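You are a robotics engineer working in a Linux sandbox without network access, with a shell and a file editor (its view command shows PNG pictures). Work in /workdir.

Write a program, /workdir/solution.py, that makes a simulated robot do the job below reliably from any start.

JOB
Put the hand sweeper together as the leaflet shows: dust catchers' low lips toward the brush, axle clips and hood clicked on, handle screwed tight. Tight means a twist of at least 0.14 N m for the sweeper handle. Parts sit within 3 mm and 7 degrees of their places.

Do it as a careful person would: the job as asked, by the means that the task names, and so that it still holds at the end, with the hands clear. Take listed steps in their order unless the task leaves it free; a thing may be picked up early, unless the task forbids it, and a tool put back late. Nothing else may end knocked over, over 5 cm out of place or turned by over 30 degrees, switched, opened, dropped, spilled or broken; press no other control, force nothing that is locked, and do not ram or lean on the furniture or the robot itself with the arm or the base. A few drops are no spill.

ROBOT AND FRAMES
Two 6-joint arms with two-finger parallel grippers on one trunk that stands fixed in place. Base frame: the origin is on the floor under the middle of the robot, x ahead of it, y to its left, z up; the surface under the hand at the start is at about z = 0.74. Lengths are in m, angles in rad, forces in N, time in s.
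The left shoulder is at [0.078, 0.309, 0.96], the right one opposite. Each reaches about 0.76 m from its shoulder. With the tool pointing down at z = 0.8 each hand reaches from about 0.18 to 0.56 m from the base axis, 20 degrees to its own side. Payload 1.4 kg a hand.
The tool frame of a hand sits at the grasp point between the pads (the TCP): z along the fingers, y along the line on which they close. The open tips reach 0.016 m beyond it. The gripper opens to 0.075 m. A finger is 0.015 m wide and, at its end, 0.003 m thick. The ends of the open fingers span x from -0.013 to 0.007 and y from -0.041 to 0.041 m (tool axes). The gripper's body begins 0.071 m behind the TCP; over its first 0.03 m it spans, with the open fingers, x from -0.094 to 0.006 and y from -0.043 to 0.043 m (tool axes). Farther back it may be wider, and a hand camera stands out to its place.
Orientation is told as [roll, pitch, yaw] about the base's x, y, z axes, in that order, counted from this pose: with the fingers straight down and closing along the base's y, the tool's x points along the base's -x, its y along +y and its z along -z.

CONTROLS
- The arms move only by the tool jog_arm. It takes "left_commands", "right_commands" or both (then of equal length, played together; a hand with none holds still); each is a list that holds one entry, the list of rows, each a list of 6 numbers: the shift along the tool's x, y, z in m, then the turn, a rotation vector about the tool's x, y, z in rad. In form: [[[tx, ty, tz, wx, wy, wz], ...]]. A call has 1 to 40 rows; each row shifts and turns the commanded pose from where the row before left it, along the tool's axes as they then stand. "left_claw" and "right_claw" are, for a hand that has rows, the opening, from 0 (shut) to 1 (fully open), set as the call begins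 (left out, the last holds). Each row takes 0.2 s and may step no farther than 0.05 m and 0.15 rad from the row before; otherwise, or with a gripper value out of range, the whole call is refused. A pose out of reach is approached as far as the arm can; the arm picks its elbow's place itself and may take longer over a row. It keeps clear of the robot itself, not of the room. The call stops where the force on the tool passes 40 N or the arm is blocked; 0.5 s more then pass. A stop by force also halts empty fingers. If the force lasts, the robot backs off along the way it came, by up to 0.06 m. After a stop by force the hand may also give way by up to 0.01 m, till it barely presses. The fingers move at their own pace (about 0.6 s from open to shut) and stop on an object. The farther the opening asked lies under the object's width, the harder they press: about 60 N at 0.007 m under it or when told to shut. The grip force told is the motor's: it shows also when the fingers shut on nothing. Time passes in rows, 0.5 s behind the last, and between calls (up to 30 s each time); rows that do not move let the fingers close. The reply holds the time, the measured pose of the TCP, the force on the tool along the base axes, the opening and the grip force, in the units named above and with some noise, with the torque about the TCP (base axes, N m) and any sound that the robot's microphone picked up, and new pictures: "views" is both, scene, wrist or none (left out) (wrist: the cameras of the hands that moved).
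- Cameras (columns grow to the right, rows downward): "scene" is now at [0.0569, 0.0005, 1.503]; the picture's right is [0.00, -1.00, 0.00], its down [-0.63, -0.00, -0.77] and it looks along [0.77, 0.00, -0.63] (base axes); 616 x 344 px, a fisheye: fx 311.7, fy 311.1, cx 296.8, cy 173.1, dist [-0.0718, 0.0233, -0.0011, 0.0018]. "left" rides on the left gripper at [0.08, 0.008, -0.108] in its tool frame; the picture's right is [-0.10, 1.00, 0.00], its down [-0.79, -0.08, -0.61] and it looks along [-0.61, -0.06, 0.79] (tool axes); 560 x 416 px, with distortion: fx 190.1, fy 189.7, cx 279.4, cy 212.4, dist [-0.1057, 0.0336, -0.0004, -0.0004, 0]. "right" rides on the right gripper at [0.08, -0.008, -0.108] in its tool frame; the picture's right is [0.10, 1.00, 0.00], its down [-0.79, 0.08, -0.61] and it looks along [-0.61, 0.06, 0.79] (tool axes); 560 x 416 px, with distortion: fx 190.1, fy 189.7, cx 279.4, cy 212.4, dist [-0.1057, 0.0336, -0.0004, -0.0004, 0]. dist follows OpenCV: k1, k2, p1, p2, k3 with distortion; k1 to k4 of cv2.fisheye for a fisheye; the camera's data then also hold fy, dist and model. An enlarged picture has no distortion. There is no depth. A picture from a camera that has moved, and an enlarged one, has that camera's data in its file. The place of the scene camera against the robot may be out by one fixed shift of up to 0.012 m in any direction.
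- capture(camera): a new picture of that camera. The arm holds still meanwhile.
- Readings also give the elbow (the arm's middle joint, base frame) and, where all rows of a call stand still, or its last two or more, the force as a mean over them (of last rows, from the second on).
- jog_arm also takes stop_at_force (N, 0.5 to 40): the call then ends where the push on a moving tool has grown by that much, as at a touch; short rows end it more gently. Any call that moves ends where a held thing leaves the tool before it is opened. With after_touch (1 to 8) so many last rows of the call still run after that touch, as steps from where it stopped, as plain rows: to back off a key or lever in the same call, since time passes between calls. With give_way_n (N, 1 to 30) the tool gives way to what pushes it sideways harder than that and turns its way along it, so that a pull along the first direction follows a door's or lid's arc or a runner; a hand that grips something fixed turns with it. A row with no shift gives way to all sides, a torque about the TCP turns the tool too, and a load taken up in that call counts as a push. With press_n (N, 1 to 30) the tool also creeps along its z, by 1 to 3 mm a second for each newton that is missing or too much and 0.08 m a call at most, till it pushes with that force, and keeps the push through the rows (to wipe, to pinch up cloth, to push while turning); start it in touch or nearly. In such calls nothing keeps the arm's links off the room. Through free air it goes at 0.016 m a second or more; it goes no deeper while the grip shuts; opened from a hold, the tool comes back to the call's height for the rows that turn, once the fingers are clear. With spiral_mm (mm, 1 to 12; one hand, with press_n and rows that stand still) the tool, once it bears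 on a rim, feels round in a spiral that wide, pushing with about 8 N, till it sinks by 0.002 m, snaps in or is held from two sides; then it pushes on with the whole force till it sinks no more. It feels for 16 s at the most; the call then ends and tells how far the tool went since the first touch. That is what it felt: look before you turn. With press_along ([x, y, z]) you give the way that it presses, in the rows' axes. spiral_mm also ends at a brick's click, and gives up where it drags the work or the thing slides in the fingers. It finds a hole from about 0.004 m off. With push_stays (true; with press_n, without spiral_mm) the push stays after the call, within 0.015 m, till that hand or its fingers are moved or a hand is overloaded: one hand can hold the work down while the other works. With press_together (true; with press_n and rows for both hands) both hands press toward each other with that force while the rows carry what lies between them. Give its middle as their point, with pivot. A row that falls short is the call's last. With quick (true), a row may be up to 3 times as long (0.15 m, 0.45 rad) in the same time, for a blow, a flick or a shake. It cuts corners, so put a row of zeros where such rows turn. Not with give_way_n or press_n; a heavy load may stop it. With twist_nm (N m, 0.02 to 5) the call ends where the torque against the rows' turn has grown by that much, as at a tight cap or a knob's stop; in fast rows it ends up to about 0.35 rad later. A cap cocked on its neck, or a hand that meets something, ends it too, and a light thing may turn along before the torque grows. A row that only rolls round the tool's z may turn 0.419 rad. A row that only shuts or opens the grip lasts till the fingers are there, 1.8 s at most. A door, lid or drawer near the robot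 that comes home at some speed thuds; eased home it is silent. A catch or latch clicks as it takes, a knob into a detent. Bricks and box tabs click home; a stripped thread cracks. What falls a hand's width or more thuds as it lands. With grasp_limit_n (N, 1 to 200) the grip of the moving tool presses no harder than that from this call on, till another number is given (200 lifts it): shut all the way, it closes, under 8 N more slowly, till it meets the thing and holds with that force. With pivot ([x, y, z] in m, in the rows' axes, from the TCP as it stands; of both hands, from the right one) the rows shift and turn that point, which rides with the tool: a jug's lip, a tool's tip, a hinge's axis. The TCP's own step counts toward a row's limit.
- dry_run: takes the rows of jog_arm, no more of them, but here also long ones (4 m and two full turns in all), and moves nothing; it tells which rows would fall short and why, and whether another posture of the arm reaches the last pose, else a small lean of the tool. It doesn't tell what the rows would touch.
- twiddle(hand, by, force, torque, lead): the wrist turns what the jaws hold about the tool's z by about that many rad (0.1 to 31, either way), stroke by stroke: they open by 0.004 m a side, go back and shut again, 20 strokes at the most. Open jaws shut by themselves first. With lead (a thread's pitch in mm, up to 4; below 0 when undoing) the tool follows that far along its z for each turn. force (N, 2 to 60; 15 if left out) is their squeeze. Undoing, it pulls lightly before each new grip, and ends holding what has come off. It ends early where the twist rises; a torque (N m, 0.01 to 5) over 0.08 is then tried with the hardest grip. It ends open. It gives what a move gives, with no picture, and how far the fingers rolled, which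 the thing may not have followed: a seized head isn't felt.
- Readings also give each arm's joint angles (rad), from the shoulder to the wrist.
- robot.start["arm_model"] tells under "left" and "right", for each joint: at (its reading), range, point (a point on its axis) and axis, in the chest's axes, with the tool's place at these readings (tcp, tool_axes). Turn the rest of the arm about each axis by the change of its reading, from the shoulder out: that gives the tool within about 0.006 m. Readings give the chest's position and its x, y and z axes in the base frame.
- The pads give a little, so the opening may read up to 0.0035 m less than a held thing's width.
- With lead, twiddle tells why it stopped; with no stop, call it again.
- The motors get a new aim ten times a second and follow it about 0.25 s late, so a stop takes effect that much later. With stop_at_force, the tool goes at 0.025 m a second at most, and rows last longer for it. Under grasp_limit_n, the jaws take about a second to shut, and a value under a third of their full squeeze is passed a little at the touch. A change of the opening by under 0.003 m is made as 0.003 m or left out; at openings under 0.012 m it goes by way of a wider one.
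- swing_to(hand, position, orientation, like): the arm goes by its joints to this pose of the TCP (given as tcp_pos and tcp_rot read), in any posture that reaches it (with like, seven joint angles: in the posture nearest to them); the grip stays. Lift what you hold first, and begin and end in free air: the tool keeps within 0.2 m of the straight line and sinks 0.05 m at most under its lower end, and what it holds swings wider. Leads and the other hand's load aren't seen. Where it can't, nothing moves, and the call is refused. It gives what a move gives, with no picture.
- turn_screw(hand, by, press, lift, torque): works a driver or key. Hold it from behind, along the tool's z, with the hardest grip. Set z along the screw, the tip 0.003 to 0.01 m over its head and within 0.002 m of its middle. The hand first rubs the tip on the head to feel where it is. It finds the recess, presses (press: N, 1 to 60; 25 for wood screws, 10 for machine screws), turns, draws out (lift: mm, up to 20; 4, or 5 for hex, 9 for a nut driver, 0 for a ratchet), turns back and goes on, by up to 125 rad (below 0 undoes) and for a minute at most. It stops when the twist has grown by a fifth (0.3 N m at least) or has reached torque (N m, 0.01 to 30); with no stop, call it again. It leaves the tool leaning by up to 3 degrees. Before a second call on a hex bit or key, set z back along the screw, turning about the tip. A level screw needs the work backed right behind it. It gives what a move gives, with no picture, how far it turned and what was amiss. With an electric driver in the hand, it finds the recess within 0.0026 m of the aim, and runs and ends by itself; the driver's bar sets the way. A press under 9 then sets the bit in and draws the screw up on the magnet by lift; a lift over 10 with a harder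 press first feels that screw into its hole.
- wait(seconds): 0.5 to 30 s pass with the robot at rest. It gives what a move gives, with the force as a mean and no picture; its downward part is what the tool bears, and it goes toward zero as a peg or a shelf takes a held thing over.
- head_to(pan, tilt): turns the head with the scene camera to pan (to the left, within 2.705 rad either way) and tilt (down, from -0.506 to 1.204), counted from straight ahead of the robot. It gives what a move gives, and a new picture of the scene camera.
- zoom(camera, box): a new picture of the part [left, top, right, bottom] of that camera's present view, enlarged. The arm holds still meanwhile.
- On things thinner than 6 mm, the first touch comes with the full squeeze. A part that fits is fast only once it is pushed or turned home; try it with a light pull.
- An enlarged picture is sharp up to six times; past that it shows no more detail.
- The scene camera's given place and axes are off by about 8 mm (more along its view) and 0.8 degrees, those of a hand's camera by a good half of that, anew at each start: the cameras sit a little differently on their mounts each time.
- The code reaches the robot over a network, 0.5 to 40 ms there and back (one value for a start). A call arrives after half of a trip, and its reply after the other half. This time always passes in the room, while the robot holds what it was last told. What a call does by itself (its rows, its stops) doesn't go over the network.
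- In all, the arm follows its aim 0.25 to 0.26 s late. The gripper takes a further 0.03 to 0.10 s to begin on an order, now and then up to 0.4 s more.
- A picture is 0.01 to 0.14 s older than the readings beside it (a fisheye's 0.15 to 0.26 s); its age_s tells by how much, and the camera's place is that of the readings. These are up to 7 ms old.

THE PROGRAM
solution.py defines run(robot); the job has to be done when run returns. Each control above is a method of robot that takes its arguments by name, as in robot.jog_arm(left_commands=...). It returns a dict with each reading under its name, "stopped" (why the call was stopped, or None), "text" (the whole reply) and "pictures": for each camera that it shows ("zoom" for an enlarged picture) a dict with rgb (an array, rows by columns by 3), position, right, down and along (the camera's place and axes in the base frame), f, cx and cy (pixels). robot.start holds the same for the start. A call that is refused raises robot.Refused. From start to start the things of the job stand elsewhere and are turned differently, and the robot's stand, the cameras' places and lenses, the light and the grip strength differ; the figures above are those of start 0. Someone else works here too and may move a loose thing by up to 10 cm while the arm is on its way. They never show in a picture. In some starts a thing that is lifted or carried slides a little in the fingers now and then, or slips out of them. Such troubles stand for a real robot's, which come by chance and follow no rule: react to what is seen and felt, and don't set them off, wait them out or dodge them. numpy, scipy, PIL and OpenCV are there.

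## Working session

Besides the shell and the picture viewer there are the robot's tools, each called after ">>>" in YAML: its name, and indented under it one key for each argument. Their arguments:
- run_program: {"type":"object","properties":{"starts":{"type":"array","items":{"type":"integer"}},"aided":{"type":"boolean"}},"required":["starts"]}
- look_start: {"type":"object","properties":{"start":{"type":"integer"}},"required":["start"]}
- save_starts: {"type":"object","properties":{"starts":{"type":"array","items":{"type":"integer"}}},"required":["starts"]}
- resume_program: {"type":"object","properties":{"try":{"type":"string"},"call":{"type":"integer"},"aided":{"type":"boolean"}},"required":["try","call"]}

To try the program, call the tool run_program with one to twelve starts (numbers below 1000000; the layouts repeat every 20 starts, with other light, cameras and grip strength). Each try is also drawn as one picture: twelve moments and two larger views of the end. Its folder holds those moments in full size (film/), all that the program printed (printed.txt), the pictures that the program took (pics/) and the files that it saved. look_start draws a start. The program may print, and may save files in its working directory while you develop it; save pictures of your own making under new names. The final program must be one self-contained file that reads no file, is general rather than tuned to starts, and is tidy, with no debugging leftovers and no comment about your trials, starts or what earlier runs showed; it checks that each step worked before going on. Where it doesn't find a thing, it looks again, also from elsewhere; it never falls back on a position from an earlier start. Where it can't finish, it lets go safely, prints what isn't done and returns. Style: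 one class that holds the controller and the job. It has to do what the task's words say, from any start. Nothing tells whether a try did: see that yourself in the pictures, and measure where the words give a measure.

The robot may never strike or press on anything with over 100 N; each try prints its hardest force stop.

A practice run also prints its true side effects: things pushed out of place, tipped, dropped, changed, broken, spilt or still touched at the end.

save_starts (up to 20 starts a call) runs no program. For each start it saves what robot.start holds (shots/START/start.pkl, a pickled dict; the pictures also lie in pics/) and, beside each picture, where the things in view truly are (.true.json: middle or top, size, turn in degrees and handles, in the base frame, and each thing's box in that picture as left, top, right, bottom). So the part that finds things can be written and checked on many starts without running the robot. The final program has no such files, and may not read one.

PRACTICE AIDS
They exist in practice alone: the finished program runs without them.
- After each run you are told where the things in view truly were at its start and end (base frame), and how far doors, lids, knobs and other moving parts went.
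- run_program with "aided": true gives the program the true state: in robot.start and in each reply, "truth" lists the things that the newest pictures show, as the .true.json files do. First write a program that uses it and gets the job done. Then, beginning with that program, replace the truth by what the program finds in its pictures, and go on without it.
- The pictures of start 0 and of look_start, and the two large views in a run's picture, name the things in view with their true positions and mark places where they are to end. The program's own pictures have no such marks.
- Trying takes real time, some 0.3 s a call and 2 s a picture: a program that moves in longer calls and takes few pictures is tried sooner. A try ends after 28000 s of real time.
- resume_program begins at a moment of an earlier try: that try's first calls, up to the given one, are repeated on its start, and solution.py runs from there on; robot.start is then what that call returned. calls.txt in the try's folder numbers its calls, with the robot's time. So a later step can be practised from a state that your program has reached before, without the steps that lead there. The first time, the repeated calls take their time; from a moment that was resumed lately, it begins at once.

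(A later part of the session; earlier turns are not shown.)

```bash
cd /workdir && sed -n 1330,1861p solution.py
```

```text
            if strain < 5 + lenient:
                nearby = [shifted(tool, -HOVER * place[:3, :3] @ hold.way), shifted(tool, 30 * Z)]
                nearby += [place @ step @ hold.tool for step in hold.onward]
                strain = max(strain, *(self.strain(arm, each) for each in nearby))
            if strain < 5 + lenient:
                centres, radii = hand_balls(round(hold.width + JAW_PLAY))
                room = clearance(bodies, carry(tool, centres[~TIPS]), radii[~TIPS], 8)
                tips = clearance(bodies, carry(tool, centres[TIPS]) + 3 * Z, radii[TIPS], 8)
                if room > 1.5 - 1.5 * lenient and tips > 1.8 - 1.5 * lenient:
                    cost = (hold.cost + strain + strain ** 2 / 5 + max(8 - room, 0) + 2 * max(3.5 - tips, 0)
                            + part.failed[arm.side, id(hold)])
                    found.append(SimpleNamespace(arm=arm, hold=hold, place=place, cost=cost))
        return found

    def meeting(self, giver, taker):
        """The cost and the pose in the air at which a part can go from one hand to the other, or None."""
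        centres, radii = hand_balls(round(taker.hold.width + JAW_PLAY))
        hand = hand_shape(round(giver.hold.width + JAW_PLAY)), giver.hold.tool
        if clearance([hand], carry(taker.hold.tool, centres), radii) < 7:
            return None
        left, right = (way.hold.tool[:3, 2] for way in sorted((giver, taker), key=lambda way: way.arm.side))
        across, up = unit(right - left), -unit(right + left)
        axes, choices = np.array([np.cross(across, up), across, up]), []
        for pitch, yaw, roll in itertools.product((-40, -20, 0), (-25, 0, 25), (-15, 0, 15)):
            place = inverse(self.board) @ pose(MEETING, turn(yaw * Z) @ turn(pitch * Y) @ turn(roll * X) @ axes)
            strain = sum(self.strain(way.arm, shifted(place @ way.hold.tool, -back * place[:3, :3] @ way.hold.way))
                         for way in (giver, taker) for back in (0, 50))
            choices.append((strain + (abs(pitch + 20) + abs(yaw) + abs(roll)) / 40, place))
        for cost, place in sorted(choices, key=lambda choice: choice[0])[:4]:
            if cost < 6 and all(self.room(way.arm, place @ way.hold.tool, 60, 20, alone=True) > 15
                                for way in (giver, taker)):
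                return cost, place
        return None

    def route(self, starts, ends):
        """The cheapest way from one of starts to one of ends, by one hand or from hand to hand, or None."""
        routes = [SimpleNamespace(cost=start.cost + end.cost, first=start, then='put', place=end.place)
                  for start in starts for end in ends if start.arm is end.arm and start.hold is end.hold]
        pairs = sorted(((start.cost + end.cost + 8, start, end) for start in starts for end in ends
                        if start.arm is not end.arm), key=lambda pair: pair[0])
        for cost, start, end in pairs[:60]:
            if any(route.cost < cost for route in routes):
                break
            met = self.meeting(start, end)
            if met:
                routes.append(SimpleNamespace(cost=cost + met[0], first=start, then='pass', place=met[1], taker=end))
        return min(routes, key=lambda route: route.cost, default=None)

    def free_places(self, part, lies):
        """Poses in which a part can be laid on the bare board, the nearest first."""
        taken, used, found = np.zeros((1200, 600), np.uint8), collections.Counter(), []
        for form, place in self.bodies(part):
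            for corners in (carry(place, hull) for hull in form.hulls):
                if corners[:, 2].max() > 2:
                    cv2.fillConvexPoly(taken, cv2.convexHull((corners[:, :2] + (300, 600)).astype(np.int32)), 1)
        taken = cv2.dilate(taken, cv2.getStructuringElement(cv2.MORPH_ELLIPSE, (19, 19)))
        for lie, yaw in itertools.product(lies, range(0, 360, 30)):
            lie = turned(lie, yaw * Z)
            outline = carry(lie, part.form.dots)[:, :2].astype(int)
            for x, y in itertools.product(range(-120, 121, 40), range(-360, 361, 36)):
                feet = outline + (x, y)
                if (np.abs(feet) < (158, 400)).all() and not taken[feet[:, 1] + 600, feet[:, 0] + 300].any():
                    found.append((norm((x, y) - part.pose[:2, 3]) + 2 * abs(x - HANDY), yaw, shifted(lie, (x, y, 0))))
        for _, yaw, place in sorted(found, key=lambda item: item[0]):
            slot = yaw, round(place[2, 1]), round(place[1, 3] / 150)
            used[slot] += 1
            if used[slot] == 1:
                yield place

    def strokes(self, part):
        """Strokes of a fingertip that would bring a part to a handier place, the most useful first, with costs."""
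        dots, bodies, found = carry(part.pose, part.form.dots), self.bodies(part), []
        outline = carry(inverse(part.pose), np.c_[dots[:, :2], dots[:, 2].clip(0) + 5])
        pairs = [(arm, hold) for arm in self.arms for hold in part.kind.holds]
        for yaw, share in itertools.product(range(0, 360, 30), (0.1, 0.5, 0.9)):
            way = turn(yaw * Z) @ X
            across = dots @ np.cross(Z, way)
            off = np.abs(across - across.min() - share * np.ptp(across))
            touch = dots[np.argmin(dots @ way + 3 * off)]
            place, length = part.pose, 0
            while length < 60 and clearance(bodies, carry(place, outline), 0, 1) > -3:
                place, length = pushed(part.form, place, touch + length * way, 5 * way), length + 5
            if length >= 20 and (np.abs(carry(place, part.form.middle)[:2]) < BOARD_HALF - 15).all():
                place = laid_flat(place[:3, 3] + 1000 * Z, part.kind, place)
                cost = min([grasp.cost for grasp in self.ways(part, place, pairs)], default=20)
                gain = abs(part.pose[0, 3] - HANDY) - abs(place[0, 3] - HANDY)
                found.append((cost - gain / 15, touch, way, length, place))
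        return sorted(found, key=lambda stroke: stroke[0])

    def way_to_drag(self, part):
        """The best route for dragging a part to a handier place with the shut fingertips, or None."""
        centres, radii = hand_balls(0)
        routes = []
        for cost, touch, way, length, place in self.strokes(part):
            if any(route.cost < DRAGGING_COST + cost + 4 for route in routes):
                break
            pairs = []
            for arm, aside, tilt, roll in itertools.product(self.arms, (-25, 0, 25), HOOK_TILTS, (-60, 0, 60)):
                out = touch - carry(inverse(self.board), first_joint(arm.side))
                axes = turn((math.degrees(math.atan2(out[1], out[0])) + aside) * Z) @ turn(-tilt * Y) @ turn(roll * Z)
                tips = centres[TIPS] @ (axes @ DOWN).T
                tool, run_up = pose([*touch[:2], 3] - tips[tips[:, 2].argmin()], axes @ DOWN), 0
                while clearance([(part.form, part.pose)], carry(tool, centres), radii, 4) < 3.5 and run_up < 40:
                    tool, run_up = shifted(tool, -3 * way), run_up + 3
                stroke = (length + run_up - 4) * way
                pairs.append((arm, SimpleNamespace(
                    tool=inverse(part.pose) @ tool, way=-part.pose[2, :3], width=-JAW_PLAY, stroke=stroke,
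                    cost=run_up / 4 + abs(roll) / 50, onward=[pose(stroke @ part.pose[:3, :3])])))
            for hook in self.ways(part, part.pose, pairs):
                end = shifted(part.pose @ hook.hold.tool, hook.hold.stroke)
                if clearance(self.bodies(part), carry(end, centres), radii, 3) > 2:
                    routes.append(SimpleNamespace(cost=DRAGGING_COST + cost + hook.cost, first=hook, then='drag',
                                                  place=place))
        return min(routes, key=lambda route: route.cost, default=None)

    def plan(self, part, goal):
        """The cheapest route of a part to its goal, if need be with a stop on the board."""
        sort = part.kind
        pairs = [(arm, hold) for arm in self.arms for hold in sort.holds]
        held = [(arm, altered(arm.hold, tool=inverse(arm.grip))) for arm in self.arms if arm.load is part]
        starts = [SimpleNamespace(arm=arm, hold=hold, cost=0) for arm, hold in held] or [
            way for twin in (sort.twins if sort is HANDLE or sort.spin and not part.stands else [pose()])
            for way in self.ways(part, part.pose @ twin, pairs)]
        place = shifted(self.frame.pose @ goal, sort.drop * Z)
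        ends = [end for twin in sort.twins
                for end in self.ways(part, place @ twin, [pair for pair in pairs + held if pair[1].final])]
        routes = list(filter(None, [self.route(starts, ends)]))
        if starts and not (routes and routes[0].cost < 25):
            for place in itertools.islice(self.free_places(part, sort.flat), 80):
                lay = min(((start.cost + way.cost, start) for start in starts
                           for way in self.ways(part, place, [(start.arm, start.hold)])),
                          key=lambda pair: pair[0], default=None)
                onward = lay and self.route(self.ways(part, place, pairs), ends)
                if onward:
                    routes.append(SimpleNamespace(cost=lay[0] + onward.cost + 10, first=lay[1], then='lay',
                                                  place=place))
                if len(routes) > 8:
                    break
        route = min(routes, key=lambda route: route.cost, default=None)
        if held or part.stands:
            return route
        if route:
            stretch = joints_of(route.first.arm.side, self.board @ route.first.place @ route.first.hold.tool)[1]
            if stretch < FAR_PICK or part.drags > 1:
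                return route
        return self.way_to_drag(part) or route

    # ------------------------------------------------------------ handling

    def close_in(self, arm, part, hold):
        """Bring the open fingers round a part by sight."""
        self.park(self.other(arm))
        if arm.astray:
            self.park(arm)
        part.failed[arm.side, id(hold)] += 2
        opening, planned = hold.width + JAW_PLAY, part.pose
        tool, table = part.pose @ hold.tool, self.sensitivity(arm)[:3]
        wary = 3 * math.sqrt(np.trace(table @ self.doubt @ table.T))
        above = shifted(tool, -20 * part.pose[:3, :3] @ hold.way + 25 * Z)
        while self.room(arm, above, opening, 60, alone=True) < min(wary + 12, 45) and above[2, 3] < 200:
            above = shifted(above, 10 * Z)
        self.travel(arm, above, opening=opening)
        self.find_again(self.look(arm, part), part)
        part.pose = rolled(part.kind, part.pose, planned)
        moved_by = gap(planned, part.pose)
        if norm(moved_by[:3]) > 15 or norm(moved_by[3:]) > 12:
            raise Setback(f'the {part.kind.name} lies otherwise than it seemed')
        for _ in range(3):
            back = -HOVER * part.pose[:3, :3] @ hold.way
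            self.move(arm, shifted(part.pose @ hold.tool, back), 0.5)
            self.settle(arm)
            view = self.look(arm, part)
            if not self.refit(view, part, 2, 2):
                self.find_again(view, part)
            part.pose = rolled(part.kind, part.pose, planned)
            if norm(gap(self.where(arm), shifted(part.pose @ hold.tool, back))[:3]) < 4:
                break
        self.move(arm, part.pose @ hold.tool, 0.15, free=False)
        self.settle(arm)
        if gap(self.where(arm), part.pose @ hold.tool)[2] < -3:
            self.shift(arm, back)
            raise Setback(f'the fingers do not get down to the {part.kind.name}')

    def pick(self, arm, part, hold):
        self.close_in(arm, part, hold)
        part.home = part.pose
        self.grip(arm, part, hold, part.pose)
        self.shift(arm, 30 * Z)
        self.check_load(arm, self.look(arm, part), 2)

    def drag(self, arm, part, hold, place):
        """Set the shut fingertips beside a part and drag it to about this place."""
        part.drags += 1
        self.close_in(arm, part, hold)
        self.shift(arm, hold.stroke, 0.15)
        part.pose = place
        self.shift(arm, 45 * Z - 12 * unit(hold.stroke))
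        self.find_again(self.look(arm, part), part)

    def grip(self, arm, part, hold, place):
        """Shut the fingers on a part. They centre it and square it to themselves."""
        grip = inverse(self.where(arm)) @ place
        self.set_jaws(arm, 0, grasp_limit_n=200)
        if not holds(arm, hold):
            self.set_jaws(arm, hold.width + JAW_PLAY)
            self.shift(arm, -35 * place[:3, :3] @ hold.way)
            raise Setback(f'the fingers missed the {part.kind.name}')
        closing, pad = grip[:3, :3] @ hold.tool[:3, 1], carry(grip @ hold.tool, PAD)
        arm.grip = shifted(turned(grip, np.degrees(np.cross(closing, Y)), pad), -pad[1] * Y)
        arm.load, arm.hold, arm.unseen, part.goal, part.stands = part, hold, 0, None, False
        self.note_pose(arm, arm.told)

    def check_load(self, arm, view, slack=1.0):
        """See and feel that the load is still there."""
        arm.unseen = 0 if holds(arm, arm.hold) and self.refit_load(view, arm, slack) else arm.unseen + 1
        if not holds(arm, arm.hold) or arm.unseen > 2:
            arm.unsure = True
            raise Setback(f'the {arm.load.kind.name} is not in the fingers as it was')

    def let_go(self, arm, play=9):
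        """Take the strain off the joints, then open the fingers."""
        arm.load, arm.push, arm.goal, arm.lead = None, 0, arm.joints, np.zeros(6)
        self.send(arm, [joints_of(arm.side, arm.told)[0]])
        self.set_jaws(arm, max(arm.hold.width + play, 13), 2)

    def hand_over(self, giver, place, taker, hold):
        """Hold the load up for the other hand, which closes in on it by sight."""
        part = giver.load
        part.failed[taker.side, id(hold)] += 3
        self.travel(giver, place @ inverse(giver.grip), pace=0.7)
        self.check_load(giver, self.look(giver, part))
        self.travel(taker, shifted(part.pose @ hold.tool, -75 * part.pose[:3, :3] @ hold.way),
                    opening=hold.width + JAW_PLAY)
        error = np.eye(4)
        for spread, back in ((5, 26), (2, 22), (1.5, 0)):
            view = self.look(taker, part)
            fit = fit_part(view, part.kind, error @ part.pose, self.bodies(part), spread, spread)
            if fit.share < 0.5:
                raise Setback(f'the {taker.side} hand does not see the {part.kind.name}')
            error = fit.pose @ inverse(part.pose)
            self.move(taker, shifted(fit.pose @ hold.tool, -back * fit.pose[:3, :3] @ hold.way), 0.4 if back else 0.15)
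        self.grip(taker, part, hold, fit.pose)
        self.let_go(giver, JAW_PLAY)
        self.shift(giver, -60 * part.pose[:3, :3] @ giver.hold.way, 0.4)
        self.park(giver)
        self.check_load(taker, self.look(taker, part), 2)

    def lay_down(self, arm, place):
        part = arm.load
        self.travel(arm, shifted(place, 25 * Z) @ inverse(arm.grip), pace=0.7)
        self.check_load(arm, self.look(arm, part))
        self.move(arm, shifted(place, -Z) @ inverse(arm.grip), 0.15, free=False)
        self.let_go(arm)
        part.pose = place
        self.shift(arm, 35 * Z)

    def line_up(self, arm, goal):
        """Hold the load just over a pose in the frame, by sight."""
        above = shifted(goal, (arm.load.kind.entry + 10) * Z)
        for _ in range(5):
            self.move(arm, self.frame.pose @ above @ inverse(arm.grip), 0.3)
            view = self.look(arm, arm.load)
            self.refit_frame(view)
            self.check_load(arm, view, 0.5)
            miss = gap(arm.load.pose, self.frame.pose @ above)
            if view.sure and norm(miss[:2]) < 2.5 and miss[2] < 3 and norm(miss[3:]) < 1.3:
                break
        if not view.sure:
            raise Setback('the frame is not seen well enough')
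        self.square_up(arm, self.frame.pose @ above)
        miss = gap(arm.load.pose, self.frame.pose @ above)
        if norm(miss[:2]) > 7 or norm(miss[3:]) > 5:
            arm.unsure = True
            raise Setback(f'the {arm.load.kind.name} cannot be lined up in this grip')

    def sink(self, arm, place):
        """Lower the load into the frame in stages, pushing lightly where it sticks. Tells whether it got there."""
        sort = arm.load.kind
        for height in (7, 4, 1.5):
            self.glide(arm, shifted(place, (sort.entry + height) * Z))
        for height in [*np.arange(sort.entry - 3, sort.drop + 2, -6), sort.drop - 1]:
            self.glide(arm, shifted(place, height * Z))
            deep_enough = place[2, 3] + max(height + 3.5, sort.down)
            pushes = [SEATING_PUSH] + [SLOT_PUSH] * (sort is COMB and not self.on_clip(arm))
            while arm.load.pose[2, 3] > deep_enough - FLEX * max(arm.push - SEATING_PUSH, 0):
                if not pushes:
                    return False
                arm.push = max(arm.push, pushes.pop(0))
                self.drive(arm, [arm.goal] * 2, free=False)
        return holds(arm, arm.hold)

    def on_clip(self, arm):
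        """Whether a load that goes between the axle clips has got no lower than their tops."""
        return arm.load.kind in (CATCHER, COMB) and gap(self.frame.pose, arm.load.pose)[2] > CLIP_TOP - 5

    def clicked(self):
        return 'snap' in self.heard or 'click' in self.heard

    def press(self, arm):
        """Push the load straight down, harder and harder, till it clicks."""
        start, per_newton, push = arm.joints, give(arm.side, arm.joints, arm.grip[:3, 3], -1), 8
        while not self.clicked() and push < 50 and norm(arm.force) < 37 and holds(arm, arm.hold):
            push += min(6, 38.5 - norm(arm.force))
            with contextlib.suppress(Setback):  # A hard push may count as being blocked, which ends it.
                self.send(arm, [start + push * per_newton] * 2)
        if norm(gap(arm.aim, arm.told)[:3]) > 20:
            with contextlib.suppress(Setback):
                self.send(arm, [start + share * push * per_newton for share in (0.6, 0.3, 0.1, 0)])
        arm.goal, arm.lead = start, np.zeros(6)

    def fit_in(self, arm, place):
        """Sink the load into its place, and click it on or start its thread if it is so made. Tells whether it went."""
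        sort, self.heard = arm.load.kind, ''
        there = self.sink(arm, place)
        if there and sort.clicks and not self.clicked():
            self.press(arm)
        if there and sort is HANDLE:
            arm.push = THREAD_PUSH
            self.swing(arm, self.where(arm), np.arange(-5, -FIRST_TURN - 1, -5), 0.5)
            there = arm.load.pose[2, 3] < place[2, 3] + sort.drop + 4
        return self.clicked() if sort.clicks else there

    def swing(self, arm, tool, yaws, pace):
        """Take the hand round the boss, through a tool pose turned by each of yaws."""
        path = [self.joints_for(arm, turned(tool, yaw * Z, self.frame.pose[:3, 3])) for yaw in yaws]
        self.drive(arm, path, pace, free=False)

    def put(self, arm, place, goal):
        """Bring the load to its place in the frame, let go, and see that it sits."""
        part, sort = arm.load, arm.load.kind
        seat = inverse(self.frame.pose) @ shifted(place, -sort.drop * Z)
        self.travel(arm, shifted(self.frame.pose @ seat, (sort.entry + 20) * Z) @ inverse(arm.grip), pace=0.7)
        self.check_load(arm, self.look(arm, part))
        asides, along = [aside for aside in ASIDES if sort is not COMB or not aside[1]], 0
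        for _ in ASIDES:
            aimed = shifted(seat, asides[0] + along * Y)
            self.line_up(arm, aimed)
            before = arm.load.pose
            if self.fit_in(arm, self.frame.pose @ aimed):
                break
            if self.on_clip(arm):  # The end that has landed on it is now the higher one.
                along -= 0.6 * np.sign(gap(before, arm.load.pose)[3])
            else:
                asides.append(asides.pop(0))
            arm.push = 0
            self.move(arm, shifted(self.frame.pose @ seat, (sort.entry + 20) * Z) @ inverse(arm.grip))
            if arm.astray:
                raise Setback(f'the {sort.name} does not click on')
        else:
            arm.unsure = True
            raise Setback(f'the {sort.name} catches on the frame')
        self.let_go(arm)
        part.pose, part.goal = shifted(self.frame.pose @ seat, sort.drop * Z * (sort is HANDLE)), goal
        self.shift(arm, -45 * self.where(arm)[:3, 2] if sort is HANDLE else 36 * Z)
        if not sort.clicks:
            self.check_seat(arm, part)

    def check_seat(self, arm, part):
        """See that a fitted part sits in its place, if need be from a second point; if not, it is loose again."""
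        for step in (None, 20 * Z + 15 * Y):
            if step is not None:
                self.shift(arm, step, 0.4)
            view = self.look(arm, part)
            near, far = (fit_part(view, part.kind, part.pose, self.bodies(part), *spread)
                         for spread in ((0.7, 1), (4, 6)))
            if near.share > 0.3 and (far.share < max(near.share + 0.12, 0.6) or sits(part.kind, far.pose, part.pose)):
                if near.share > 0.6 and part.kind is CATCHER:
                    part.pose = shifted(part.pose, np.clip(gap(part.pose, near.pose)[:3], -1.1, 1.1) * [0.5, 1, 0])
                return
        seat, goal, part.pose, part.goal = part.pose, part.goal, far.pose, None
        self.find_again(view, part)
        if not sits(part.kind, part.pose, seat):
            raise Setback(f'the {part.kind.name} does not sit in its place')
        part.pose, part.goal = seat, goal

    def advance(self, sort, goal):
        """The next step in taking a part of this kind to a goal in the frame. Tells whether it is there."""
        loose = [arm.load for arm in self.arms if arm.load] or [
            part for part in self.parts if part.kind is sort and part.goal is None and part.pose is not None]
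        in_the_way = [part for part in loose if (np.abs(gap(self.frame.pose, part.pose)[:2]) < (76, 110)).all()]
        routes = [(route, part) for part in in_the_way or loose[:2] for route in [self.plan(part, goal)] if route]
        if not routes:
            for arm in self.arms:
                arm.unsure = bool(arm.load)
            for part in loose:
                part.awkward = True
                part.pose = part.pose if part.stands or any(arm.load is part for arm in self.arms) else None
            raise Setback(f'no {sort.name} is found within reach')
        route, part = min(routes, key=lambda pair: pair[0].cost)
        arm = route.first.arm
        if route.then == 'drag':
            self.drag(arm, part, route.first.hold, route.place)
        elif arm.load is None:
            part.pose = route.first.place
            self.pick(arm, part, route.first.hold)
        elif route.then == 'pass':
            self.hand_over(arm, route.place, route.taker.arm, route.taker.hold)
        elif route.then == 'lay':
            self.lay_down(arm, route.place)
        else:
            self.put(arm, route.place, goal)
        return part.goal is goal

    def widest_stroke(self, part):
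        """The arm, the hold and the yaws, clockwise from above, of the widest easy stroke on the standing handle."""
        yaws, choices = np.arange(170, -171, -10), []
        places = [shifted(self.frame.pose @ part.goal, 3 * Z) @ pose(axes=turn(yaw * Z)) for yaw in yaws]
        finals = [altered(hold, onward=[]) for hold in HANDLE.holds if hold.final]
        for arm, hold in itertools.product(self.arms, finals):
            costs = [min([way.cost for way in self.ways(part, place, [(arm, hold)])], default=99) for place in places]
            choices += [(max(costs[first:first + count]) - 0.8 * count, arm, hold, yaws[first:first + count])
                        for count in range(3, 14) for first in range(len(yaws) - count)]
        cost, *stroke = min(choices, key=lambda choice: choice[0])
        if cost > 50:
            raise Setback('no hand can turn the handle')
        return stroke

    def tighten(self, part):
        """Screw the handle down stroke by stroke, with a grip that slips at a safe twist. Tells whether it is tight."""
        arm, hold, yaws = self.widest_stroke(part)
        arm.hold = hold
        self.park(self.other(arm))
        tool = shifted(self.frame.pose @ part.goal, 3 * Z) @ arm.hold.tool
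        first = turned(tool, yaws[0] * Z, self.frame.pose[:3, 3])
        self.travel(arm, shifted(first, -55 * first[:3, 2]), opening=arm.hold.width + JAW_PLAY)
        for back in (25, 0):
            self.look(arm, part)
            self.move(arm, shifted(first, -back * first[:3, 2]), 0.3)
        squeeze, stiff, height = THREAD_SQUEEZE, 0, np.inf
        for _ in range(2200 // (yaws[0] - yaws[-1])):
            self.set_jaws(arm, 0, 1, grasp_limit_n=squeeze)
            if not holds(arm, arm.hold):
                raise Setback('the fingers missed the handle')
            arm.push = THREAD_PUSH
            self.swing(arm, tool, yaws[1:], 0.9)
            twist = arm.twist - FREE_TWIST
            self.let_go(arm, JAW_PLAY)
            seen = self.refit(self.look(arm, part), part, (0.5, 0.5, 2), 0.5)
            before, height = height, (inverse(self.frame.pose @ part.goal) @ part.pose)[2, 3]
            stiff = stiff + 1 if twist > TIGHT else 0
            if twist > 2 * TIGHT and stiff > 1 and (height < 2.3 or not seen):
                print(f'The handle is tight with a twist of {twist:.2f} N m.')
                self.shift(arm, -55 * self.where(arm)[:3, 2], 0.4)
                return True
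            stalled = seen and before - height < 0.3 * THREAD_PITCH * (yaws[0] - yaws[-1]) / 360
            if twist < 2 * TIGHT and (stiff or stalled and height < 2.3):
                squeeze = min(squeeze + 7, 2.5 * THREAD_SQUEEZE)
            self.swing(arm, tool, yaws[-2::-1], 1.2)
        raise Setback('the handle does not come tight')

    def recover(self):
        """Get back to a known state: empty hands clear, a doubtful load put down, and lost parts found."""
        for arm in self.arms:
            arm.push = 0
            if arm.load and (arm.unsure or not holds(arm, arm.hold)):
                part, arm.unsure = arm.load, False
                if arm.opening > 1:
                    self.set_down(arm)
                    self.find_again(self.look(arm, part), part)
                else:
                    arm.load, part.pose = None, part.home  # Where it was taken from is the first place to look.
        for arm in self.arms:
            if not arm.parked and (arm.astray or not arm.load):
                self.shift(arm, 40 * (Z if arm.load else -self.where(arm)[:3, 2]), 0.4)
                self.park(arm)
        if any(part.pose is None for part in self.parts) and not any(arm.load for arm in self.arms):
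            self.search()

    def set_down(self, arm):
        """Lower a load onto the bare board, as it would lie or else as it hangs, and let go."""
        part, hold = arm.load, altered(arm.hold, tool=inverse(arm.grip))
        hanging = shifted(pose(axes=part.pose[:3, :3]), -Z * (part.form.dots @ part.pose[2, :3]).min())
        for lies in (part.kind.flat, [hanging]):
            for place in self.free_places(part, lies):
                if self.ways(part, place, [(arm, hold)]):
                    self.travel(arm, shifted(place, 40 * Z) @ hold.tool, pace=0.7)
                    self.move(arm, place @ hold.tool, 0.15, free=False)
                    self.let_go(arm, 20)
                    self.shift(arm, -45 * place[:3, :3] @ hold.way)
                    return
        raise Setback(f'there is no place to put the {part.kind.name} down')

    def insist(self, step, *details):
        """Repeat a step till it tells that it is done, recovering from setbacks."""
        setbacks, shaken = 0, False
        for _ in range(30):
            try:
                if shaken:
                    self.recover()
                shaken = False
                if step(*details):
                    return
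            except Setback:
                setbacks, shaken = setbacks + 1, True
                if setbacks > MOST_SETBACKS:
                    raise
        raise Setback('the steps lead nowhere')

    def get_ready(self):
        self.spot_missing(self.survey(first=True))
        for arm in self.arms:
            self.find_mount(arm)
        for arm in (self.right, self.left):
            self.scout(arm, 50, 190)
        return True

    def assemble(self):
        for sort in LEAFLET:
            for goal in sort.goals:
                if not any(part.goal is goal for part in self.parts):
                    self.insist(self.advance, sort, goal)
        self.insist(self.tighten, next(part for part in self.parts if part.kind is HANDLE))

    def run(self):
        try:
            self.insist(self.get_ready)
            self.assemble()
            print('The sweeper is put together.')
        except Exception as trouble:  # Whatever has gone wrong, the hands must end empty and clear.
            left = [part.kind.name for part in self.parts if part.goal is None] or ['tightening the handle']
            print(f"Not done: {', '.join(left)} ({trouble}).")
        for arm in self.arms:
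            try:
                if arm.load:
                    self.set_down(arm)
                self.park(arm)
            except (Setback, self.robot.Refused) as trouble:
                print(f'The {arm.side} hand is not clear: {trouble}.')


def run(robot):
    SweeperJob(robot).run()
```

```bash
cd /workdir && ls; ls -d */ | head -50; find . -maxdepth 3 -name "calls.txt" | grep -i "051" | head -20
```

```text
dev
final.sh
mk.sh
pics
runs
shots
solution.py
src
start0
dev/
pics/
runs/
shots/
src/
start0/
./runs/051_start1009/calls.txt
./runs/051_start1014/calls.txt
./runs/051_start1012/calls.txt
./runs/051_start1013/calls.txt
./runs/051_start1015/calls.txt
./runs/051_start1016/calls.txt
./runs/051_start1010/calls.txt
./runs/051_start1018/calls.txt
./runs/051_start1017/calls.txt
./runs/051_start1011/calls.txt
./runs/051_start1019/calls.txt
./runs/051_start1008/calls.txt
```

```bash
cd /workdir && sed -n 420,500p solution.py; cat final.sh mk.sh; cat dev/sub.py; cat dev/off.py; ls dev
```

```text
                                         cost=cost + ((pitch - liked) / leeway) ** 2))
    return found


def altered(thing, **changes):
    return SimpleNamespace(**{**vars(thing), **changes})


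def eased(form, holds):
    """Holds on the ends of a tab, each moved up the tab till the open fingers clear the bar under it."""
    for hold in holds:
        centres, radii = hand_balls(round(hold.width + JAW_PLAY))
        for up in range(6):
            tool = shifted(hold.tool, up * Z)
            room = clearance([(form, pose())], carry(tool, centres), radii, 3)
            if room == 3:
                break
        if room > 1.5:
            yield altered(hold, tool=tool, cost=hold.cost + up / 4 + 3 * (3 - room))


def kind(name, form, paints, lies, holds, goals, period=180, spin=None, lean=(3, 3), entry=10, drop=0,
         down=4.3, clicks=False, leaning=(), flat=(), weight=0.0):
    """A kind of part.

    lies are its resting poses on a flat top, period the yaw after which it looks the same, and spin the axis
    that it is round about. goals are its places in the frame. It first meets the frame at entry above them,
    counts as in once the arm reads less than down, and is let go at drop above them. Only final holds can put it
    there. It may tilt by lean from lies, also stand as in leaning, and be laid down as in flat.
    """
    flat, leaning = list(flat or lies[:1]), list(leaning)
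    twins = [pose(axes=turn(yaw * Z) @ turn(roll * Y)) for yaw in range(0, 360, 15 if spin == 2 else period)
             for roll in ((0, -15, 15, -30, 30) if spin == 1 else (0,))]
    return SimpleNamespace(**locals())


def lying(height, axis=Z, angle=0):
    return pose((0, 0, height), turn(axis * angle))


WHEEL = kind('wheel', wheel_shape(), [BLACK, GREY, WHITE],
             [lying(20), lying(11.5, X, 70), lying(11.5, X, -70), lying(12.3, X, 90)],
             grasps((0, 0, 5), Y, -Z, 13.2, final=True, pitches=(0, 10, 20, 30))
             + [hold for s in SIDES for hold in grasps((0, s * 6, 0), X, s * Y, 40, cost=2)],
             [pose((x, y, AXLE_HEIGHT)) for y in (94, -94) for x in (36, -36)],
             spin=1, entry=28, drop=3.5, down=9)
ROLLER = kind('brush roller', roller_shape(), [BLACK, GREY], [lying(18.5)],
              grasps((0, 0, -8), X, -Z, 37, final=True, liked=10),
              [pose((0, 0, AXLE_HEIGHT))], spin=1, entry=15, weight=0.3)
ON_ITS_SIDE = [lying(5.2, X, 96.5), lying(5.2, X, -96.5)]
CLIP = kind('axle clip', clip_shape(), [YELLOW], ON_ITS_SIDE + [lying(7.3)],
            grasps((0, 0, 9), Y, -Z, 5.4, final=True, liked=10, leeway=13)
            + [hold for s in SIDES for x in (-58, -48, 48, 58) for hold in grasps((x, s * 3.4, 2.9), Z, s * Y, 5.8)]
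            + [hold for roll, z in ((0, 10), (50, 12), (-50, 12), (90, 15), (-90, 15), (110, 16), (-110, 16))
               for hold in eased(clip_shape(), grasps((0, 2.2 * np.sign(roll), z), X, turn(roll * X) @ -Z, 31.6,
                                                      cost=2 + (z > 15), pitches=PITCHES + (43, 46, 50, 53, 56)))],
            [pose((0, y, 28)) for y in (81, -81)], lean=(14, 3), entry=10, clicks=True,
            leaning=[lying(5, X, roll) for roll in (62, -62)], flat=ON_ITS_SIDE + [lying(3)])
CATCHER = kind('dust catcher', catcher_shape(), [WHITE], [lying(0)],
               grasps((-2.7, 0, 29), Y, -Z, 4.6, final=True)
               + grasps((-2.7, 0, 29), X, -Z, 29.4, final=True, cost=3),
               [pose((51, 0, 4), turn(180 * Z)), pose((-51, 0, 4))], period=360, lean=(3, 12), entry=31, down=6)
ON_ITS_FACE = [shifted(lying(1.5, Y, s * 90), -s * 18 * X) for s in SIDES]
COMB = kind('brush comb', comb_shape(), [BLUE], ON_ITS_FACE + [lying(0)],
            grasps((0, 0, 21), Y, -Z, 31.6, final=True) + grasps((0, 0, 21), X, -Z, 2.9, final=True, cost=3)
            + [hold for s in SIDES for y in (-50, 50) for hold in grasps((s * 1.7, y, 9), Z, s * X, 17.9, cost=3)]
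            + [hold for s in SIDES for hold in eased(comb_shape(), grasps((s * 1.7, 0, 27), Y, s * X, 31.6, cost=2))],
            [pose((x, 0, 16)) for x in (25, -25)], entry=18, drop=1.5, down=5.3, flat=ON_ITS_FACE)
HOOD = kind('hood', hood_shape(), [RED], [lying(0)],
            [hold for yaw in range(0, 180, 30) for hold in
             grasps((0, 0, 39), turn(yaw * Z) @ Y, -Z, 28, final=True, cost=min(yaw, 180 - yaw) / 30,
                    liked=10, leeway=9)],
            [pose((0, 0, 22))], entry=10, clicks=True, weight=2.1)
HANDLE = kind('handle', handle_shape(), [BLACK, GREY, WHITE], [lying(11, Y, 86)],
              [SimpleNamespace(tool=pose(72 * Z, axes) @ pose((5, 0, -2)), width=26.8, way=axes[:, 2], final=True,
                               onward=[pose(axes=turn(-FIRST_TURN * Z))], cost=((tilt - 55) / 20) ** 2)
               for tilt in (45, 55, 65) for axes in [turn(-tilt * Y) @ DOWN]]
              + [hold for z in (66, 108) for hold in grasps((10, 0, z), Y, X, 26.8, cost=2)],
              [pose((0, 0, 65.8))], period=360, spin=2, lean=(10, 10), entry=13, drop=7.3, down=10,
              leaning=[lying(0)], weight=0.45)
LEAFLET = (WHEEL, ROLLER, CLIP, CATCHER, COMB, HOOD, HANDLE)
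#!/bin/sh
cd /workdir; cat src/*.py > solution.py; printf '\n\ndef run(robot):\n    SweeperJob(robot).run()\n' >> solution.py
python3 -c "import ast;ast.parse(open('solution.py').read())"; python3 -m pyflakes solution.py; python3 -m pycodestyle --max-line-length=120 solution.py 2>/dev/null | head -20
#!/bin/sh
cd /workdir; cat src/*.py dev/harness.py dev/$1.py > solution.py; python3 -c "import ast;ast.parse(open('solution.py').read())"; python3 -m pyflakes solution.py 2>/dev/null | grep -i undefined
def sub(f,a,b,n=1):
    f={'a':'src/a_geom.py','b':'src/b_model.py','c':'src/c_vision.py','d':'src/d_job.py','h':'dev/harness.py'}.get(f,f)
    f='/workdir/'+f;s=open(f).read();assert a in s,(f,a);assert n==0 or s.count(a)==1,('many',f,a);open(f,'w').write(s.replace(a,b))
def cut(f,a,b,new=''):
    f='/workdir/'+{'a':'src/a_geom.py','b':'src/b_model.py','c':'src/c_vision.py','d':'src/d_job.py','h':'dev/harness.py'}.get(f,f)
    s=open(f).read();i=s.index(a);j=s.index(b,i) if b else len(s);open(f,'w').write(s[:i]+new+s[j:])
# offline access to the job: exec this, then j=job('runs/..../ck/N.pkl')
import glob,os,sys,json
os.chdir('/tmp')
for f in sorted(glob.glob('/workdir/src/*.py'))+['/workdir/dev/harness.py']:exec(open(f).read())
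os.chdir('/workdir');LOG=sys.stdout
def job(ck):
    os.chdir('/tmp');j=Dev(SimpleNamespace(start={},Refused=Exception),'/workdir/'+ck);os.chdir('/workdir');return j
def load_pic(f):
    from PIL import Image
    p=json.load(open(f[:-4]+'.json'));p['rgb']=np.array(Image.open(f).convert('RGB'));return p
def true_board(s):
    s%=20
    return np.array([422 if s in(3,10,12,13,15,17,19) else 522 if s in(2,18) else 472,98 if s in(7,10,11,13,15,16,19) else 148,749.])
def load_view(run,n):
    d=pickle.load(open(f'/workdir/runs/{run}/ov/{n:04d}.pkl','rb'))
    if 'view' in d:
        v=d['view'];v.rgb=cv2.imdecode(v.rgb,1).astype(np.float32)
    else:
        k=sorted(glob.glob(f'/workdir/runs/{run}/ov/*.pkl')).index(f'/workdir/runs/{run}/ov/{n:04d}.pkl')
        f=[f for f in sorted(glob.glob(f'/workdir/runs/{run}/pics/*.png')) if int(os.path.basename(f)[:3]) not in(0,3,8,10)][k]
        v=view_of(load_pic(f));v.pose=d['pose']
    v.hidden_by=[(hand_shape(round(o,1)),T) for o,T in d['hands']]
    v.bodies=[(board_shape(),pose()),(frame_shape(),d['frame'])]+[(KINDS[k].form,T) for k,T in d['parts'] if T is not None]
    v.parts=d['parts'];v.tools=[T for o,T in d['hands']]
    return v
def matched(v,form,T,B,name,size=(600,600),pad=15):
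    s=edge_samples(v,[(form,T)],B+v.hidden_by,4.0);o,st=edge_candidates(v,s,3)
    ok=((np.abs(o)<1.2)&(st>0.3)).any(1)
    px=pixels_of(v,carry(T,form.dots));lo=np.maximum(px.min(0)-pad,0).astype(int);hi=np.minimum(px.max(0)+pad,v.size).astype(int)
    sc=min(size[0]/(hi-lo)[0],size[1]/(hi-lo)[1])
    im=draw(v,[],sc=sc)
    for u,k,w in zip(s.pixels,ok,s.weight):cv2.circle(im,tuple(((u+.5)*sc*16-8).astype(int)),int(8+20*w),(0,200,0) if k else (0,0,255),-1,cv2.LINE_AA,4)
    cv2.imwrite(name,im[int(lo[1]*sc):int(hi[1]*sc),int(lo[0]*sc):int(hi[0]*sc)]);return name
def hcat(files,out='/tmp/m.jpg'):
    ims=[cv2.imread(f) for f in files];h=max(i.shape[0] for i in ims)
    cv2.imwrite(out,np.hstack([np.pad(i,((0,h-i.shape[0]),(0,4),(0,0))) for i in ims]))
H.json
P.json
P2.json
base.py
boardfit.py
body.py
bundle.py
ca.py
cams.py
cover.py
cover2.py
ctl.py
draw.py
drops.py
e1.py
e2.py
e3.py
e4.py
env.py
final_051.py
go.sh
gy.py
harness.py
hbundle.py
lg.sh
lost.py
mont.py
ms.py
off.py
plot.py
pmodel.py
rect.py
res.py
shapefit.py
src_047
src_049
src_051
st.py
sub.py
sum.sh
synth.py
t1.py
t2.py
t3.py
t4.py
t5.py
t6.py
t7.py
tiletest.py
tr2.py
tr3.py
trace.py
why.py
x1.py
```

```bash
cd /workdir && for s in 1009 1014 1018; do echo "== $s"; wc -l runs/051_start$s/calls.txt; grep -n -B6 -A3 "swing_to" runs/051_start$s/calls.txt | cut -c1-260; cat runs/051_start$s/printed.txt; done; ls runs/051_start1009
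```

```text
== 1009
593 runs/051_start1009/calls.txt
204-204 306.6 s jog_arm
205-205 308.8 s jog_arm
206-206 309.6 s jog_arm
207-207 311.1 s jog_arm
208-208 313.1 s jog_arm
209-209 319.1 s jog_arm
210:210 319.8 s swing_to
211:211 320.6 s swing_to
212-212 325.1 s jog_arm
213-213 325.1 s zoom
214-214 327.3 s jog_arm
The handle is tight with a twist of 0.43 N m.
The sweeper is put together.
== 1014
530 runs/051_start1014/calls.txt
249-249 422.5 s jog_arm
250-250 423.7 s jog_arm
251-251 425.1 s jog_arm
252-252 425.9 s jog_arm
253-253 427.0 s jog_arm
254-254 429.0 s jog_arm
255:255 429.9 s swing_to
256-256 434.6 s jog_arm
257:257 435.4 s swing_to
258-258 437.8 s jog_arm
259-259 437.8 s zoom
260-260 454.1 s jog_arm
The handle is tight with a twist of 0.34 N m.
The sweeper is put together.
== 1018
536 runs/051_start1018/calls.txt
433-433 728.8 s jog_arm
434-434 730.1 s jog_arm
435-435 730.9 s jog_arm
436-436 732.9 s jog_arm
437-437 734.8 s jog_arm
438-438 739.4 s jog_arm
439:439 740.2 s swing_to
440:440 740.9 s swing_to
441-441 744.6 s jog_arm
442-442 744.6 s zoom
443-443 744.9 s capture
The handle is tight with a twist of 0.34 N m.
The sweeper is put together.
calls.txt
film
film.png
pics
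printed.txt
solution.py
```

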